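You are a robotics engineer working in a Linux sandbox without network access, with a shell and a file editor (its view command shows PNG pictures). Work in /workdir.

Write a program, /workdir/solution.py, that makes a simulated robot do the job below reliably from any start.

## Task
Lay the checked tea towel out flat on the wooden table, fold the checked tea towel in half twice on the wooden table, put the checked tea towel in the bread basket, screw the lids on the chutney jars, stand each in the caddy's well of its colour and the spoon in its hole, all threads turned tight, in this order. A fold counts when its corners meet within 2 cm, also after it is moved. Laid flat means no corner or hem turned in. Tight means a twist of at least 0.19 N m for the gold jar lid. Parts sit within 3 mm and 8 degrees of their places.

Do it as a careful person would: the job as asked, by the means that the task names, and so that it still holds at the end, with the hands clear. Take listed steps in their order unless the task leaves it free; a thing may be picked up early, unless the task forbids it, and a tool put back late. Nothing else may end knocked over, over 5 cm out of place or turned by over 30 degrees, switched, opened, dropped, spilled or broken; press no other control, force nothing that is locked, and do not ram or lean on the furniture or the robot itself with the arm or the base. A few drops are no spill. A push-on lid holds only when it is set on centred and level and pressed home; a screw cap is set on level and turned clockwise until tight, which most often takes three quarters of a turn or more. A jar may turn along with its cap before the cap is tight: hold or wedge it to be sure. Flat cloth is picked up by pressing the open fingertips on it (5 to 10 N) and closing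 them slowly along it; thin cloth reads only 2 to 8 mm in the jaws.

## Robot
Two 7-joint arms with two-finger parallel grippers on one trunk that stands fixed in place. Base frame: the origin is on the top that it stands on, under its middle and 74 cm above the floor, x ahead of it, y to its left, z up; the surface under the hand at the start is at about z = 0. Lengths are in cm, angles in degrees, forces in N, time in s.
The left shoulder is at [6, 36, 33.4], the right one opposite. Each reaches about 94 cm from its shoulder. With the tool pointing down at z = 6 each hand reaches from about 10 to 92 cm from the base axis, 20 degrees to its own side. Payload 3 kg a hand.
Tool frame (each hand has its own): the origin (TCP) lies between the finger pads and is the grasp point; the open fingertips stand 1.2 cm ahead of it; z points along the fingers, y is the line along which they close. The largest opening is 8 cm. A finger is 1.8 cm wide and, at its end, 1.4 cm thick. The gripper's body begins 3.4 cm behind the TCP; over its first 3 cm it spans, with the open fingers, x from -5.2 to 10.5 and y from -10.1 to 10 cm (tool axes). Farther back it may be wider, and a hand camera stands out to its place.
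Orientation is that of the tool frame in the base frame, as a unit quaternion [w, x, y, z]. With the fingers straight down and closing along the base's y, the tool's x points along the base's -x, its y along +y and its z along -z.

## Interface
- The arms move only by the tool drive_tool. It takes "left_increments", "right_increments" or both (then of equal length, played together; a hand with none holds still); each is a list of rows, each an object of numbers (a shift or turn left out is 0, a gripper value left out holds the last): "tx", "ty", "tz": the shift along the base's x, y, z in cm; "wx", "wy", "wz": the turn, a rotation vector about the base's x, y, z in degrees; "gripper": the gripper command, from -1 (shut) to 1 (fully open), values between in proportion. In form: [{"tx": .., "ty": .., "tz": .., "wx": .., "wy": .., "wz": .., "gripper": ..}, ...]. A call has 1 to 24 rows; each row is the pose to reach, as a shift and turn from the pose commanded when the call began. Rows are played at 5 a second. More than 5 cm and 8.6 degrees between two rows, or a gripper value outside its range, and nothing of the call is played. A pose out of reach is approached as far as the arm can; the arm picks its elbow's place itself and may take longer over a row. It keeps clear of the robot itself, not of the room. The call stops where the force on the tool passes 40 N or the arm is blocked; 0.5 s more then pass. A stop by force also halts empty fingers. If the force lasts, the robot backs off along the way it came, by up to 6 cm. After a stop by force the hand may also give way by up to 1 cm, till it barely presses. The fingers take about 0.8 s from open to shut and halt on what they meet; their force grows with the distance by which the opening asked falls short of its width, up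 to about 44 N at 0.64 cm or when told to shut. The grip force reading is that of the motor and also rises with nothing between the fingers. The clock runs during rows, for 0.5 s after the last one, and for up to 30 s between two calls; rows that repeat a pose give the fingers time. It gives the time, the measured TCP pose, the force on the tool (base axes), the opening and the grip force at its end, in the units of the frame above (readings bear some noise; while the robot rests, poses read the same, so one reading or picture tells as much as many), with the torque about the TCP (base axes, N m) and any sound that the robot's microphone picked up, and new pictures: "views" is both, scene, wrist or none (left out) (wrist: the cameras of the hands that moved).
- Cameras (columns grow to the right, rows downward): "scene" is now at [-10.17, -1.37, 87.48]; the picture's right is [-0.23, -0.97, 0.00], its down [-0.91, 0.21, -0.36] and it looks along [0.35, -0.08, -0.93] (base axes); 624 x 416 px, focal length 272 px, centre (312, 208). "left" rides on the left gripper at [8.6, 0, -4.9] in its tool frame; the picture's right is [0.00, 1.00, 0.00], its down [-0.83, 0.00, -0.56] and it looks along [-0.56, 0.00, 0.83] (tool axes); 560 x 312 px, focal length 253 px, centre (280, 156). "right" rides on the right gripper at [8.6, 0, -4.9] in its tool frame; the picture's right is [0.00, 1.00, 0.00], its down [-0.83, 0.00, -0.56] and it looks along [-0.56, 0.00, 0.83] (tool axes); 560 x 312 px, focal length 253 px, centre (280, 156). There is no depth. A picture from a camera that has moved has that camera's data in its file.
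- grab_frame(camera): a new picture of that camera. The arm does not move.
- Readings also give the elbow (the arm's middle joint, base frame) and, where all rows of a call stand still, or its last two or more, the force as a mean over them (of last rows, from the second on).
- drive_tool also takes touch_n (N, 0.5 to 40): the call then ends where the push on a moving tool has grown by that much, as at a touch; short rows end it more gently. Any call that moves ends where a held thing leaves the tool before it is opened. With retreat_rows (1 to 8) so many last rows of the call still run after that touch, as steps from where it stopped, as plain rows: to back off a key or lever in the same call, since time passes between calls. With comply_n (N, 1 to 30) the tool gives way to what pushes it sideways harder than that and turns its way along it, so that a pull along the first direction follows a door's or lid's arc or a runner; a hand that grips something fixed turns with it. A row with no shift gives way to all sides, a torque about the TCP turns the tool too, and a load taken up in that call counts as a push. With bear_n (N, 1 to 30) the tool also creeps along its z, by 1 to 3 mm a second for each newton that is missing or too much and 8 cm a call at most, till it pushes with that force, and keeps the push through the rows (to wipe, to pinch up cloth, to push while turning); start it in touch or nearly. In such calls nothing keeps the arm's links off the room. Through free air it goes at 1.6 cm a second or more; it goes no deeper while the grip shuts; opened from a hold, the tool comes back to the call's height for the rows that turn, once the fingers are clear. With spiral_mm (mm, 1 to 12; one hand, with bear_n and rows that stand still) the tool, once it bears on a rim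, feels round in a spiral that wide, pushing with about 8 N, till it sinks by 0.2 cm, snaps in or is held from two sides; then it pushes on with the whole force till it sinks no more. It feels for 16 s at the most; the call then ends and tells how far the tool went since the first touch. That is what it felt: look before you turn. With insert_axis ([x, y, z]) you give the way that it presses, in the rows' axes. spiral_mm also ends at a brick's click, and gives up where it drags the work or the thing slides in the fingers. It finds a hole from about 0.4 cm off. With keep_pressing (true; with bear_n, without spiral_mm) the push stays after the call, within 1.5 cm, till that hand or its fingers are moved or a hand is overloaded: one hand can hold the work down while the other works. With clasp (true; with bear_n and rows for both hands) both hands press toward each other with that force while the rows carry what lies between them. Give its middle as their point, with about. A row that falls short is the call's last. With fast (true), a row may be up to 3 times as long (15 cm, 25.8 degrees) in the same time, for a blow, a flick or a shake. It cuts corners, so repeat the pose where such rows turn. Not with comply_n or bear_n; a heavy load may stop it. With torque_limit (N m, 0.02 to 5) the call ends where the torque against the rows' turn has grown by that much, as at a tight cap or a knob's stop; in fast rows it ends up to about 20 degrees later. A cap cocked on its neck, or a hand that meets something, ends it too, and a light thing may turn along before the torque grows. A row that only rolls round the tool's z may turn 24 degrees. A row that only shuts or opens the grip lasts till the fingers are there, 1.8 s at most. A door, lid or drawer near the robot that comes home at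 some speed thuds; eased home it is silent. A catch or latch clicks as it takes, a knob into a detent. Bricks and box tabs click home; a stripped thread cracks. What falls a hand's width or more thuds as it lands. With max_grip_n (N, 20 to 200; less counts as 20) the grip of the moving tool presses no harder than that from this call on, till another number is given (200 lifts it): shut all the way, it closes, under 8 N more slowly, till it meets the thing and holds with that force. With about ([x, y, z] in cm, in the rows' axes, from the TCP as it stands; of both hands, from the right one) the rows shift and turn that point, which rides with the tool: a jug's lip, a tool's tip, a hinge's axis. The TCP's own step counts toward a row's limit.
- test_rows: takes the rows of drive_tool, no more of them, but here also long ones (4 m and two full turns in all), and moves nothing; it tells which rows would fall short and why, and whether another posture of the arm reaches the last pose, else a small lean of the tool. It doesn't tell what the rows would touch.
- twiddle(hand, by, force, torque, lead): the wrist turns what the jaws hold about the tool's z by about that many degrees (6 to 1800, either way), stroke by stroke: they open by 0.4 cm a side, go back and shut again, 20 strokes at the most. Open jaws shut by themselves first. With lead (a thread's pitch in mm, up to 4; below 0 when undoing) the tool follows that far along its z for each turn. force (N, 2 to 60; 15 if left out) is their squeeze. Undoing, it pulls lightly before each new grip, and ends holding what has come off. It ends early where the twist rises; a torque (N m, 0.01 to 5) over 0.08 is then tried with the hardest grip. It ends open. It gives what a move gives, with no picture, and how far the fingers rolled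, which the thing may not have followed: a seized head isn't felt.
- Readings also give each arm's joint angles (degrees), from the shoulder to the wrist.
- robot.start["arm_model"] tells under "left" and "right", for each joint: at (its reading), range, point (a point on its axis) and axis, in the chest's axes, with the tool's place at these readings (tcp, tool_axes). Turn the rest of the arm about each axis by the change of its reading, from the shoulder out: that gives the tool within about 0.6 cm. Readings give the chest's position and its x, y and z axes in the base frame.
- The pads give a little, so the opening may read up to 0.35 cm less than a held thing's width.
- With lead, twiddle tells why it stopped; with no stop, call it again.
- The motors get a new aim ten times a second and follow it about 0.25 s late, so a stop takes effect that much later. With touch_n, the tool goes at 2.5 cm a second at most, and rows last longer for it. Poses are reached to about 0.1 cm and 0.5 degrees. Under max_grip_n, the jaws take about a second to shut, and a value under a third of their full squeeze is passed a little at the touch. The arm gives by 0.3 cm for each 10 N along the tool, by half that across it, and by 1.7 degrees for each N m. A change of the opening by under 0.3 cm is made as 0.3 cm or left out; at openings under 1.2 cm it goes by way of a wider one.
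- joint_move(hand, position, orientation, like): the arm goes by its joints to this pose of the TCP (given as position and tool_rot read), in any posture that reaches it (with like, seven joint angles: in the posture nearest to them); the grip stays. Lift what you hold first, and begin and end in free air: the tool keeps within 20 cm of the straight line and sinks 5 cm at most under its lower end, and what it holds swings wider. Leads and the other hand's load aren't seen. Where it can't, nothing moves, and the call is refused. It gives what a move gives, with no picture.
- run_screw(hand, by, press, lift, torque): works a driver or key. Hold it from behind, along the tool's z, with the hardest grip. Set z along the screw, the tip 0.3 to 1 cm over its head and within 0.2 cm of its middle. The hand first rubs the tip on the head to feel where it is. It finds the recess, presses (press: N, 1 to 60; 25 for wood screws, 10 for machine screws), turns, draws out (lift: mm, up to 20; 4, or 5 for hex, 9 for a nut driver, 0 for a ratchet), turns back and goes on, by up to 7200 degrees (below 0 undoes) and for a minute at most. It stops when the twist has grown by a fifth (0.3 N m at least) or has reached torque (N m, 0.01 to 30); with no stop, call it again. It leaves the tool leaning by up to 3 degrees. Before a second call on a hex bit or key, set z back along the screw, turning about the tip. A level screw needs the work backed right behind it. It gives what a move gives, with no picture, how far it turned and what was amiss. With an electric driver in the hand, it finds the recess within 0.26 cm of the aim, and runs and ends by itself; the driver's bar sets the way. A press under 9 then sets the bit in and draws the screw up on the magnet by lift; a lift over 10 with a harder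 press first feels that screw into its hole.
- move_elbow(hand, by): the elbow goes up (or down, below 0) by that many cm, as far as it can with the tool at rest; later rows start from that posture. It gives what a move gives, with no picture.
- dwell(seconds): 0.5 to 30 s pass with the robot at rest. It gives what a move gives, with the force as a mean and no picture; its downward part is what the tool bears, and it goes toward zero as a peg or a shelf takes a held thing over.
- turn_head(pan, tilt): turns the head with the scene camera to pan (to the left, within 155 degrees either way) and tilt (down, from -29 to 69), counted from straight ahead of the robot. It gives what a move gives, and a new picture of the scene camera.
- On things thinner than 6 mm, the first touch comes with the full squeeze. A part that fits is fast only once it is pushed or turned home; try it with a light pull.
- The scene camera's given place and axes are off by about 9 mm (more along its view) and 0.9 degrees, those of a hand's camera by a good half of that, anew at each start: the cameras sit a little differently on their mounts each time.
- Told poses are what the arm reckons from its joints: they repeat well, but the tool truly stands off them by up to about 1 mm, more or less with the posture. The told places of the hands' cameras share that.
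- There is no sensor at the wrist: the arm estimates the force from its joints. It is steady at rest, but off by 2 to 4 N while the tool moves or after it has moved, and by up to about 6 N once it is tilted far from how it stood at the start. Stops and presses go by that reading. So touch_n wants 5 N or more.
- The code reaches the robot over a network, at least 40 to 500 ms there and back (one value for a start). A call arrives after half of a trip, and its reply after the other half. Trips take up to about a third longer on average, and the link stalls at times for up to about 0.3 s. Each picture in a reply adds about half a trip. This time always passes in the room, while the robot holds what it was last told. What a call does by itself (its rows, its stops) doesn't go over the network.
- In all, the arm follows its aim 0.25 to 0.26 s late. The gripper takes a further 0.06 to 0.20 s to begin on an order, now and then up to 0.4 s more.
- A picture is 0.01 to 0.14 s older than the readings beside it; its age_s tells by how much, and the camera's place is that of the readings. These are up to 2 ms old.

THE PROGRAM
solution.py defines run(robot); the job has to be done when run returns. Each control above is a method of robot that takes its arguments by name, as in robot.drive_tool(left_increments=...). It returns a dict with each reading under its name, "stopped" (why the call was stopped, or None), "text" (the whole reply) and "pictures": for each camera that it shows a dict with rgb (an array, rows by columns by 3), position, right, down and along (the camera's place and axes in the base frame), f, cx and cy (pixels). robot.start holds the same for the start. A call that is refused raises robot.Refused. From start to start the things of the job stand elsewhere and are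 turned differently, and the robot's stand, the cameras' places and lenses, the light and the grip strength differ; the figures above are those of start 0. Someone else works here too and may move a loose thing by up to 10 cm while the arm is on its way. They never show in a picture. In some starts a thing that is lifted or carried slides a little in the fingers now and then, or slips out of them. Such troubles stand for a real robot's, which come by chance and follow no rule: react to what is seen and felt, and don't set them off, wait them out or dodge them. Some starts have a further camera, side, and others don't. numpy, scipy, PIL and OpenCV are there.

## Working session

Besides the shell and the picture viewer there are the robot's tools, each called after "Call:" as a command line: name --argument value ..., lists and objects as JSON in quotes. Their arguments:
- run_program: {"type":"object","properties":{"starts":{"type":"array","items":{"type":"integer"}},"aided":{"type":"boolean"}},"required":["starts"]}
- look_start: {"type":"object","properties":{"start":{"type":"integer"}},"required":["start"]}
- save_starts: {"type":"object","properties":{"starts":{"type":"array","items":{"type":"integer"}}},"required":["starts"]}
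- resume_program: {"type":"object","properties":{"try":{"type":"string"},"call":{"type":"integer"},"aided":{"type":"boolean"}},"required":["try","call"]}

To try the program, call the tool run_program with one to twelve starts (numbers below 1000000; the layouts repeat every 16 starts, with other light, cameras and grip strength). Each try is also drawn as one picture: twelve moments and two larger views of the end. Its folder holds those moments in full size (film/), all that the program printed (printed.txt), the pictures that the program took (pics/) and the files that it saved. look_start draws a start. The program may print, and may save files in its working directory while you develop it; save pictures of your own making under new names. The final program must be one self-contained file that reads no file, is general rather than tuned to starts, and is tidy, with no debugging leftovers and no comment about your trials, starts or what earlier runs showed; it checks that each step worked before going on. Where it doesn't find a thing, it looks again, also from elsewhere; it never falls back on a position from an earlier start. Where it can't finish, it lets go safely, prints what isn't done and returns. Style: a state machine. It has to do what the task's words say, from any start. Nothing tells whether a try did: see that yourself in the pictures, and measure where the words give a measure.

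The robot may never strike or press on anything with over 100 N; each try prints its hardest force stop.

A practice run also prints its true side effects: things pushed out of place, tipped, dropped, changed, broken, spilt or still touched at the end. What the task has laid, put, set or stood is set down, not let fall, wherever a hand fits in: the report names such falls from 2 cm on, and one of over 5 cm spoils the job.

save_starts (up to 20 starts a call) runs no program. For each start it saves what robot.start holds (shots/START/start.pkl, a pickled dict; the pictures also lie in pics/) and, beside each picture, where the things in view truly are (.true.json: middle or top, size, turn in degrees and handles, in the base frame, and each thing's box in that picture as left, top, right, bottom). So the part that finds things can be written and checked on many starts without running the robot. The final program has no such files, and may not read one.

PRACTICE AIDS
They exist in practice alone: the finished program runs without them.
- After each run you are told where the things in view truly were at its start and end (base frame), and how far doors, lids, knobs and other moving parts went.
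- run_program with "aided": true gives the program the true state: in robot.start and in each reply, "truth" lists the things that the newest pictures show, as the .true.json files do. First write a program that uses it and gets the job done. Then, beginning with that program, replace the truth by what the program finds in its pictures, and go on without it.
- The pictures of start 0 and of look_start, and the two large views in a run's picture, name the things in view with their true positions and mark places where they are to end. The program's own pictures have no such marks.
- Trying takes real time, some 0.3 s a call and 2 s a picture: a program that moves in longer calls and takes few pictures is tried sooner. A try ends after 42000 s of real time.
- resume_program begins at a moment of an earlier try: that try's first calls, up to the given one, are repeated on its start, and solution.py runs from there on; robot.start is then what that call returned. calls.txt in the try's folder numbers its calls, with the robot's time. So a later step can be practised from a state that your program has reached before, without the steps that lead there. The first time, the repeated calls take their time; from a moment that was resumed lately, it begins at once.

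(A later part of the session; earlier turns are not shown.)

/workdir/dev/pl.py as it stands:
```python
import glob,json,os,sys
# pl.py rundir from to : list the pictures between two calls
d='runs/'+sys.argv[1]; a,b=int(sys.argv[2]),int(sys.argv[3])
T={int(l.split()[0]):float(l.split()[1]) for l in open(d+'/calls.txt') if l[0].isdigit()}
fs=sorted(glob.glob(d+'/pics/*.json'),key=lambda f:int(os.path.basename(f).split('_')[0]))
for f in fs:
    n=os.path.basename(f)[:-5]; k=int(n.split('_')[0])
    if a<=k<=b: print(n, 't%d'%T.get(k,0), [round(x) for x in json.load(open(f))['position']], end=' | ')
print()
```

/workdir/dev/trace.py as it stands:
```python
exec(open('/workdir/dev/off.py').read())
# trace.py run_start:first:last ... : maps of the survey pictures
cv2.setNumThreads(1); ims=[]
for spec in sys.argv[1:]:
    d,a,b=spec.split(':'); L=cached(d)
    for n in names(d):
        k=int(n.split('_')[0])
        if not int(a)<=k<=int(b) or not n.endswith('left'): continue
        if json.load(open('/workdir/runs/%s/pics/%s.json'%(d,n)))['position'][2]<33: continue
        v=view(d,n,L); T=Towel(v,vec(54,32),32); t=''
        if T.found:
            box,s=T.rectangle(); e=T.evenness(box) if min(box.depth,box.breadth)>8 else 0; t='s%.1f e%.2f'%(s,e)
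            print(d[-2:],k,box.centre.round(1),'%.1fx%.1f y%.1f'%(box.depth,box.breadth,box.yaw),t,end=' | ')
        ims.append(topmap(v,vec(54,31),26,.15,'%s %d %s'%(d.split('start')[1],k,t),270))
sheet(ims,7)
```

View /workdir/runs/217_start131/film.png

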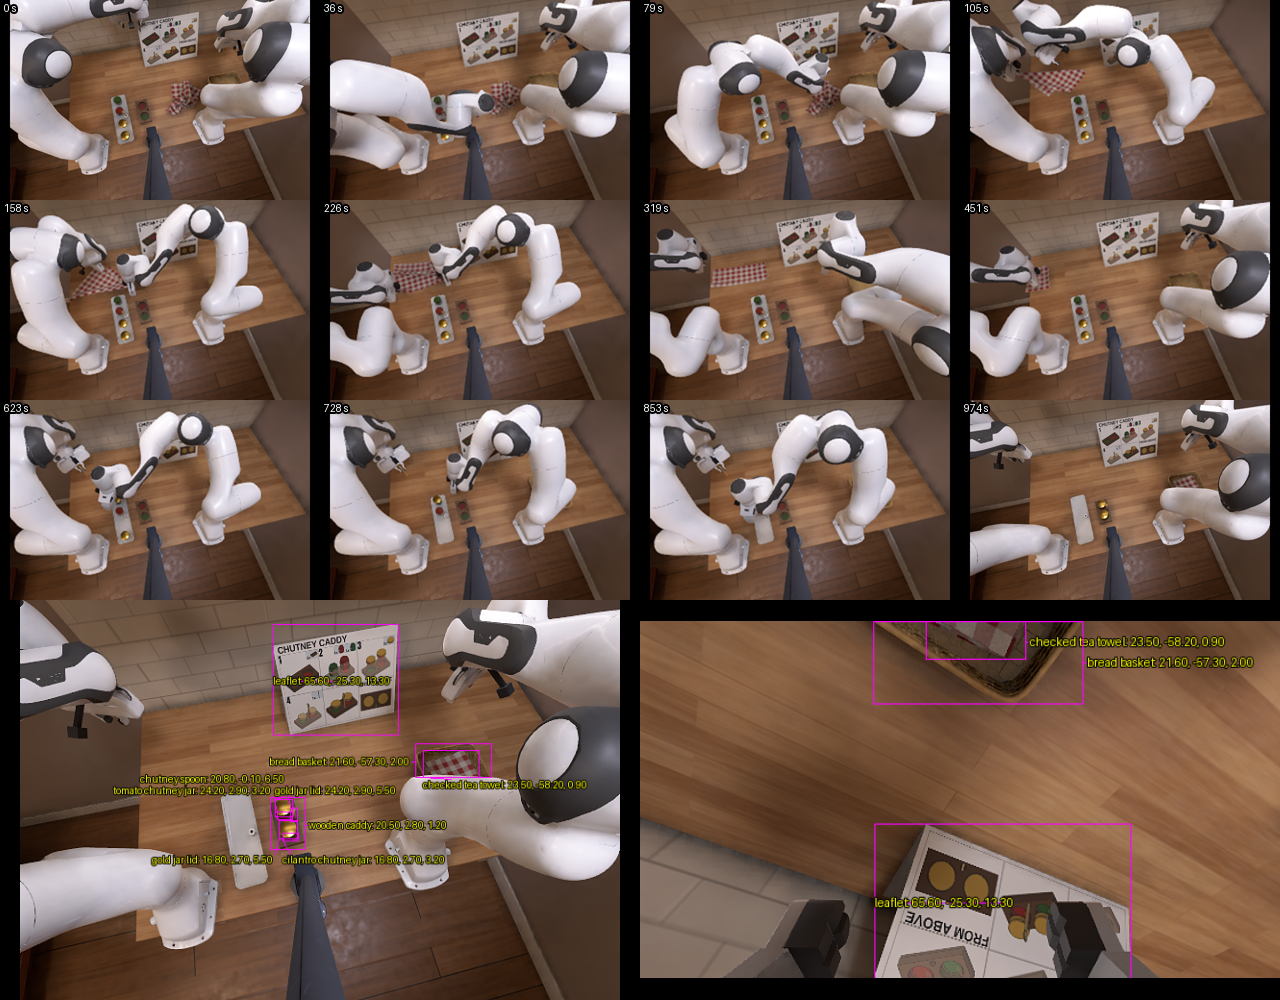

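```bash
cd /workdir; head -3 runs/217_start131/calls.txt | cut -c1-250; awk '$2>570 && $2<890' runs/217_start131/calls.txt | cut -c1-110 | awk 'NR%1==0' | head -40; python3 dev/pl.py 217_start131 330 640; sed -n 275,345p src/h_jars.py
```

```text
1 3.5 s drive_tool
2 3.6 s test_rows
3 7.6 s drive_tool
329 570.1 s test_rows
330 572.7 s drive_tool
331 572.8 s grab_frame
332 573.7 s drive_tool
333 576.0 s drive_tool
334 577.5 s drive_tool
335 578.3 s drive_tool
336 580.2 s drive_tool
337 582.0 s drive_tool
338 582.1 s test_rows
339 584.8 s drive_tool
340 584.9 s grab_frame
341 585.0 s test_rows
342 588.0 s drive_tool
343 590.3 s drive_tool
344 591.5 s drive_tool
345 592.4 s drive_tool
346 592.6 s test_rows
347 595.6 s drive_tool
348 595.7 s grab_frame
349 595.9 s test_rows
350 601.6 s drive_tool
351 603.3 s drive_tool
352 605.2 s drive_tool
353 607.0 s drive_tool
354 608.4 s drive_tool
355 612.0 s drive_tool
356 613.3 s drive_tool
357 613.4 s test_rows
358 618.8 s drive_tool
359 620.8 s drive_tool
360 622.9 s drive_tool
361 624.7 s drive_tool
362 626.1 s drive_tool
363 629.8 s drive_tool
364 631.0 s drive_tool
365 631.1 s test_rows
366 636.5 s drive_tool
367 638.5 s drive_tool
368 640.6 s drive_tool
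330_right t572 [9, -65, 37] | 338_right t582 [22, -57, 42] | 342_right t588 [22, 10, 36] | 348_left t595 [22, 10, 36] | 351_left t603 [19, 8, 26] | 357_left t613 [20, 14, 25] | 370_right t643 [22, 10, 36] | 375_right t649 [6, 15, 14] | 384_right t657 [31, 18, 21] | 393_right t664 [31, 18, 21] | 432_right t691 [22, 10, 36] | 441_right t694 [10, 7, 14] | 459_right t699 [22, 10, 36] | 462_right t699 [28, 1, 36] | 471_right t704 [29, 17, 36] | 474_right t706 [18, 5, 36] | 478_right t712 [40, 10, 36] | 487_right t729 [22, 10, 36] | 508_right t738 [19, 28, 25] | 517_right t744 [25, 23, 25] | 520_right t748 [28, 16, 25] | 523_right t752 [14, 9, 25] | 546_right t776 [22, 10, 36] | 549_right t781 [31, 11, 25] | 564_right t821 [38, 15, 25] | 567_right t827 [52, 4, 25] | 570_right t835 [38, -3, 25] | 585_right t863 [22, 10, 36] | 591_right t865 [46, -3, 15] | 600_right t875 [23, 18, 21] | 610_right t893 [23, 18, 21] | 
        grasp = self.close_on_spoon()
        worker.move(left=shifted(grasp, z=7), step=1.5)
        if grasp[4] > SPOON_LEAN:
            yaw = nearest_turn(grasp[3] - heading(bowl - tip) - 120, -45)
            worker.travel("left", pose((50, 30), grasp[2] + 1.5, yaw, grasp[4]), over=grasp[2] + 7, step=3.0)
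            worker.feel_down("left", FINGERTIP, step=0.3)
            self.let_go_of_spoon()
            return self.pick_up_spoon
        self.spoon_tip = vec(contact_height(grasp, 0) - STEM_RADIUS + 0.15, 0)
        self.spoon_turn, self.spoon_lean = 0.0, grasp[4] + 90
        worker.travel("left", SPOON_WAITS, over=grasp[2] + 7, step=3.0)
        return self.choose_step

    def spoon_grasps(self, tip, bowl):
        """The grasps of a lying spoon that leave room for the hand, the best first."""
        axis, grasps = unit(bowl - tip), []
        aslant = [(SPOON_LEAN - 5, SPOON_GRIP_HEIGHT - TRAY_FLOOR, 0)] if abs(axis[2]) < 0.05 else []
        for lean, along, turn in aslant + list(itertools.product((0, -20, 20), (6.5, 4, 8.3, 1.5), (0, 180))):
            point = tip + along * axis
            p = pose(point, 0, nearest_turn(heading(axis) + turn, mid_yaw("left", point)), lean)
            grasps.append(at_height(p, point[2] - STEM_RADIUS + contact_height(p, 0)))
        grasps = [p for p in grasps if min(clearance(p, 2.4, self.posts()), room_at_back(p)) > 0.2]
        if not grasps:
            raise Setback("there is no room for the hand at the spoon")
        return grasps

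    def take_lid(self, lid, top):
        """Takes a lid by its rim with the right hand, at a turn and lean that keep clear of its neighbours."""
        worker, posts, z = self.worker, self.posts(lid), top + 0.1
        middle = mid_yaw("right", lid)
        grasps = [pose(lid, z, yaw, lean) for yaw in np.arange(middle - 130, middle + 101, 10) for lean in (0, 12, 20)]
        grasps.sort(key=lambda g: abs(g[3] - 110) / 300 + g[4] / 100 - min(0.8, clearance(g, LID_OPENING, posts)))
        worker.travel("right", HUB["right"], over=12, opening=LID_OPENING)
        grasp = next((g for g in grasps[:40] if worker.reaches("right", [at_height(g, z + 9), g])), None)
        if grasp is None:
            raise Setback("the lid is out of reach")
        worker.move(right=at_height(grasp, z + 9))
        lid = find_lid(worker.view("right"), lid, top, reach=1.2)
        if lid is None:
            raise Setback("the lid is no longer where it was")
        worker.move(right=pose(lid, z + 5, *grasp[3:]))
        if worker.feel_down("right", z + 0.8, step=1.0) > z + 1.0 or worker.feel_down("right", z - 0.5, step=0.25) > z + 0.75:
            raise Setback("the fingers did not get down beside the lid")
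        worker.move(right=shifted(worker.pose("right"), z=0.1))
        self.close_on("lid")

    def close_on(self, what):
        self.worker.grip("right", 0, max_grip_n=200)
        if not self.worker.holds("right", 4.9, 5.7):
            raise Setback(f"the fingers missed the {what}")
        self.taken_at = self.worker.pose("right")

    def let_go(self, z):
        self.worker.grip("right", LID_OPENING + 0.3)
        self.taken_at = None
        self.worker.lift("right", z)

    def cap_jar(self):
        worker = self.worker
        self.lids.sort(key=lambda found: norm(found[0] - self.jars[self.colour]))
        lid, top = self.lids[0]
        self.take_lid(lid, top)
        del self.lids[0]
        outward = 4 * unit(HUB["right"][:2] - lid)  # straight above the lid the wrist may meet the other arm
        worker.move(right=[shifted(self.taken_at, z=5.5), shifted(self.taken_at, outward, 8)], step=2.0)
        lean, rest = self.taken_at[4], self.taken_at[2] - top + TRAY_FLOOR + JAR_HEIGHT + 0.7
        jar = self.find_jar()
        worker.travel("right", [pose(jar, rest + 1.8, yaw, lean) for yaw in (90, 50, 130)], over=10)
        if worker.feel_down("right", rest - 1.0, step=0.3) > rest + 0.2:  # it stands on the neck's rim
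            worker.play({"right": [{"tz": 0.0}] * 2}, bear_n=10, spiral_mm=4, insert_axis=[0.0, 0.0, -1.0])
        if not rest - 0.9 < worker.pose("right")[2] < rest + 1.4:
```

```bash
cd /workdir; python3 - <<'E'
import cv2,numpy as np,glob
d='runs/217_start131/pics/'
ims=[]
for k in (370,375,384,393,432,441,459,487,508,520,546,564,585,591,600,610):
    f=glob.glob(d+'%d_right.*g'%k)[0]; im=cv2.resize(cv2.imread(f),(480,267)); cv2.putText(im,str(k),(5,20),0,.7,(255,255,255),2); ims.append(im)
cv2.imwrite('/tmp/m.png',np.vstack([np.hstack(ims[i:i+4]) for i in range(0,16,4)]))
E
awk '$1>=425 && $1<=490' runs/217_start131/calls.txt | awk '{printf "%s:%s:%s ",$1,$2,substr($4,1,4)}'; ls runs/217_start131/pics | tail -30
```

```text
425:686.9:test 426:688.9:driv 427:689.0:grab 428:689.1:test 429:691.4:driv 430:691.5:grab 431:691.6:test 432:691.8:test 433:691.9:test 434:692.0:test 435:692.1:test 436:692.3:test 437:692.4:test 438:694.4:driv 439:694.5:grab 440:694.7:test 441:694.8:test 442:694.9:test 443:695.0:test 444:695.1:test 445:695.3:test 446:695.4:test 447:695.5:test 448:695.7:test 449:695.8:test 450:695.9:test 451:696.0:test 452:696.2:test 453:696.3:test 454:696.4:test 455:696.5:test 456:696.6:test 457:696.8:test 458:696.9:test 459:699.1:driv 460:699.2:grab 461:699.4:test 462:699.6:test 463:699.7:test 464:699.8:test 465:699.9:test 466:700.0:test 467:700.1:test 468:702.4:driv 469:702.5:grab 470:702.6:test 471:704.8:driv 472:705.0:grab 473:705.1:test 474:706.9:driv 475:707.0:grab 476:708.0:test 477:708.1:test 478:712.7:driv 479:715.7:driv 480:717.1:driv 481:718.9:driv 482:719.0:test 483:723.8:driv 484:725.8:driv 485:726.6:driv 486:727.8:driv 487:729.0:driv 488:730.2:driv 489:730.3:test 490:730.5:test 591_right.json
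591_right.png
600_right.json
600_right.png
610_right.json
610_right.png
647_right.json
647_right.png
650_right.json
650_right.png
653_right.json
653_right.png
668_right.json
668_right.png
679_right.json
679_right.png
682_right.json
682_right.png
685_right.json
685_right.png
701_right.json
701_right.png
711_left.json
711_left.png
714_left.json
714_left.png
724_left.json
724_left.png
727_left.json
727_left.png
```

View /tmp/m.png

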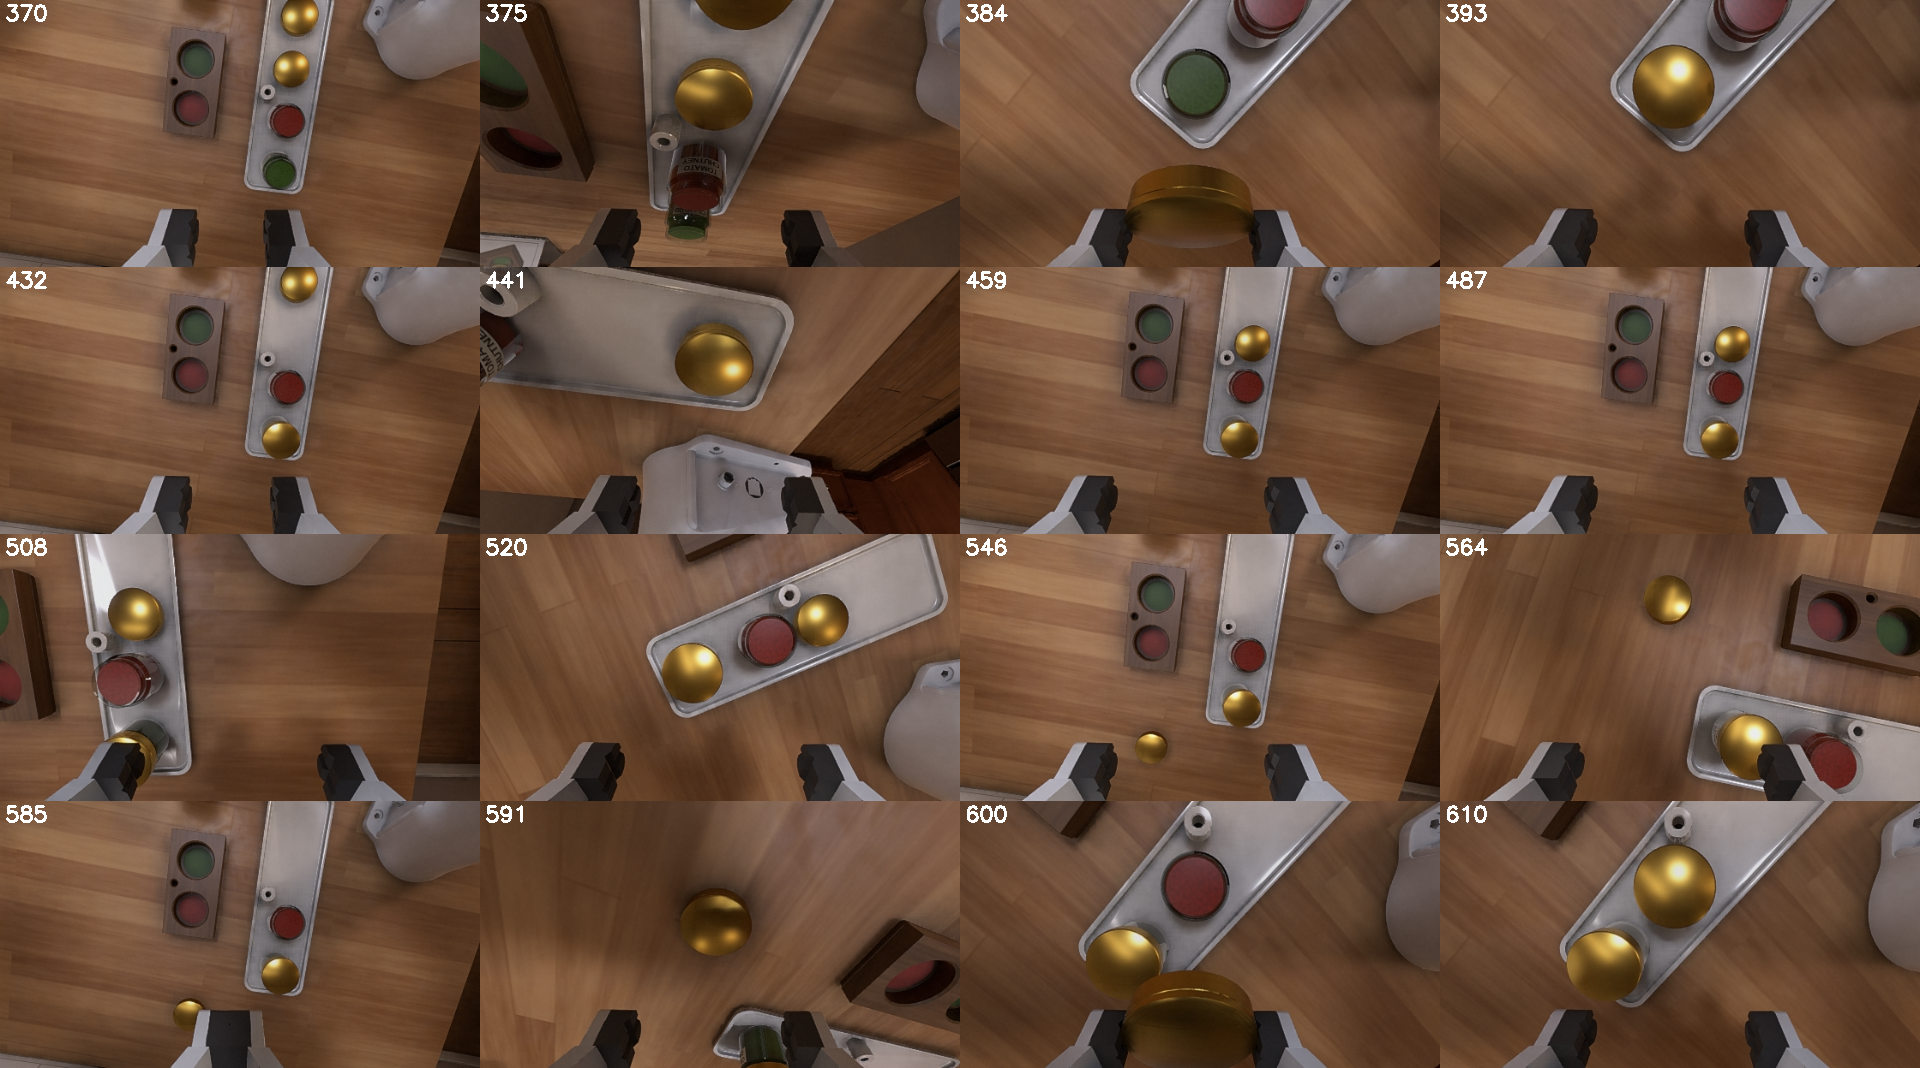

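```bash
cd /workdir; time python3 dev/trace.py 217_start138:60:1100
```

```text
38 138 [50.  28.9] 19.7x37.4 y-0.5 s8.3 e0.13 | 38 166 [55.6 28.8] 23.8x38.9 y0.9 s6.9 e0.20 | 38 196 [54.2 29.8] 31.3x39.8 y2.9 s1.1 e0.86 | 38 205 [58.  30.2] 31.8x39.4 y2.3 s0.5 e0.91 | 38 213 [59.5 29.8] 31.9x39.3 y0.0 s0.4 e0.92 | 38 253 [56.8 27.9] 15.8x39.6 y-1.6 s2.0 e0.28 | 38 278 [55.8 36.4] 9.4x34.6 y-37.3 s2.2 e0.23 | 38 326 [43.5 21.7] 14.3x39.4 y-8.4 s4.6 e0.42 | 38 329 [42.8 22.3] 15.5x38.7 y-11.6 s6.3 e0.30 | 38 364 [49.3 29. ] 19.8x37.2 y-0.4 s7.9 e0.12 | 38 391 [56.2 29.5] 25.5x38.9 y6.0 s4.6 e0.37 | 38 418 [54.9 29.7] 30.9x39.6 y-0.2 s1.1 e0.91 | 38 426 [58.7 29.8] 31.7x39.4 y-0.5 s0.6 e0.90 | 38 434 [59.4 29.7] 31.7x39.5 y-0.3 s0.6 e0.91 | 38 471 [55.8 31.1] 15.6x39.7 y1.5 s1.2 e0.34 | 38 496 [54.1 36.9] 10.8x36.2 y-34.9 s3.3 e0.16 | 38 523 [53.6 38.5] 33.9x9.6 y41.9 s2.9 e0.15 | 38 555 [46.7 27.6] 18.9x37.8 y-1.5 s8.8 e0.10 | 38 565 [46.7 27.8] 18.7x37.3 y-0.8 s8.5 e0.12 | 38 568 [46.7 27.8] 18.7x37.4 y-0.9 s8.7 e0.13 | 38 595 [48.5 27.4] 14.8x32.3 y-21.4 s7.0 e0.14 | 38 598 [48.5 27.4] 14.8x32.3 y-21.3 s7.1 e0.14 | 38 630 [52.5 39.1] 17.2x27.2 y-28.6 s6.2 e0.10 | 38 643 [52.6 39.2] 17.2x27.8 y-28.5 s6.4 e0.15 | 38 668 [58.3 44.3] 26.2x14.6 y19.9 s5.7 e0.09 | 38 701 [46.4 29. ] 18.9x36.6 y0.9 s9.0 e0.15 | 38 729 [56.4 28.8] 22.4x38.4 y-0.1 s5.6 e0.18 | 38 755 [54.4 29. ] 30.5x39.4 y-2.8 s1.3 e0.71 | 38 763 [58.  28.7] 31.4x39.2 y-3.0 s1.5 e0.69 | 38 771 [59.9 32.1] 31.0x39.8 y-2.8 s1.6 e0.68 | 38 781 [59.9 32.1] 30.9x39.8 y-2.8 s1.6 e0.69 | 38 791 [59.9 32.1] 30.9x39.8 y-2.8 s1.6 e0.68 | 38 801 [59.9 32.1] 31.0x39.8 y-2.8 s1.6 e0.67 | 38 827 [54.8 28.7] 30.2x39.6 y-1.1 s1.3 e0.85 | 38 835 [58.2 28.7] 31.4x39.1 y-0.9 s1.4 e0.73 | 38 843 [54.2 25.1] 31.1x39.5 y-0.9 s0.9 e0.80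 | 38 852 [59.2 29.5] 31.5x39.5 y-0.1 s1.4 e0.74 | 38 887 [54.4 28.4] 16.1x40.2 y-1.5 s0.7 e0.72 | 38 896 [53.2 30.7] 16.0x40.0 y0.3 s0.6 e0.71 | 38 904 [53.2 30.7] 16.0x39.9 y0.3 s0.6 e0.69 | 38 913 [46.3 41.5] 40.2x16.3 y-11.8 s1.3 e0.69 | 38 921 [45.9 44.3] 40.2x15.1 y1.5 s1.3 e0.83 | 38 929 [47. 43.] 40.0x16.3 y-0.7 s0.9 e0.71 | 38 937 [46.2 44.1] 40.1x15.0 y0.3 s1.2 e0.88 | 38 945 [45.9 45.2] 40.2x14.9 y-0.8 s1.0 e0.86 | 38 960 [56.1 46. ] 19.8x16.3 y-5.0 s2.5 e0.15 | 38 968 [56.4 45.9] 20.4x16.3 y-5.2 s1.2 e0.82 | 38 976 [56.5 40.5] 20.4x16.4 y-4.9 s0.7 e0.82 | 38 984 [55.5 45.1] 20.3x16.5 y-0.2 s1.4 e0.84 | real	0m7.953s
user	0m7.477s
sys	0m0.496s
```

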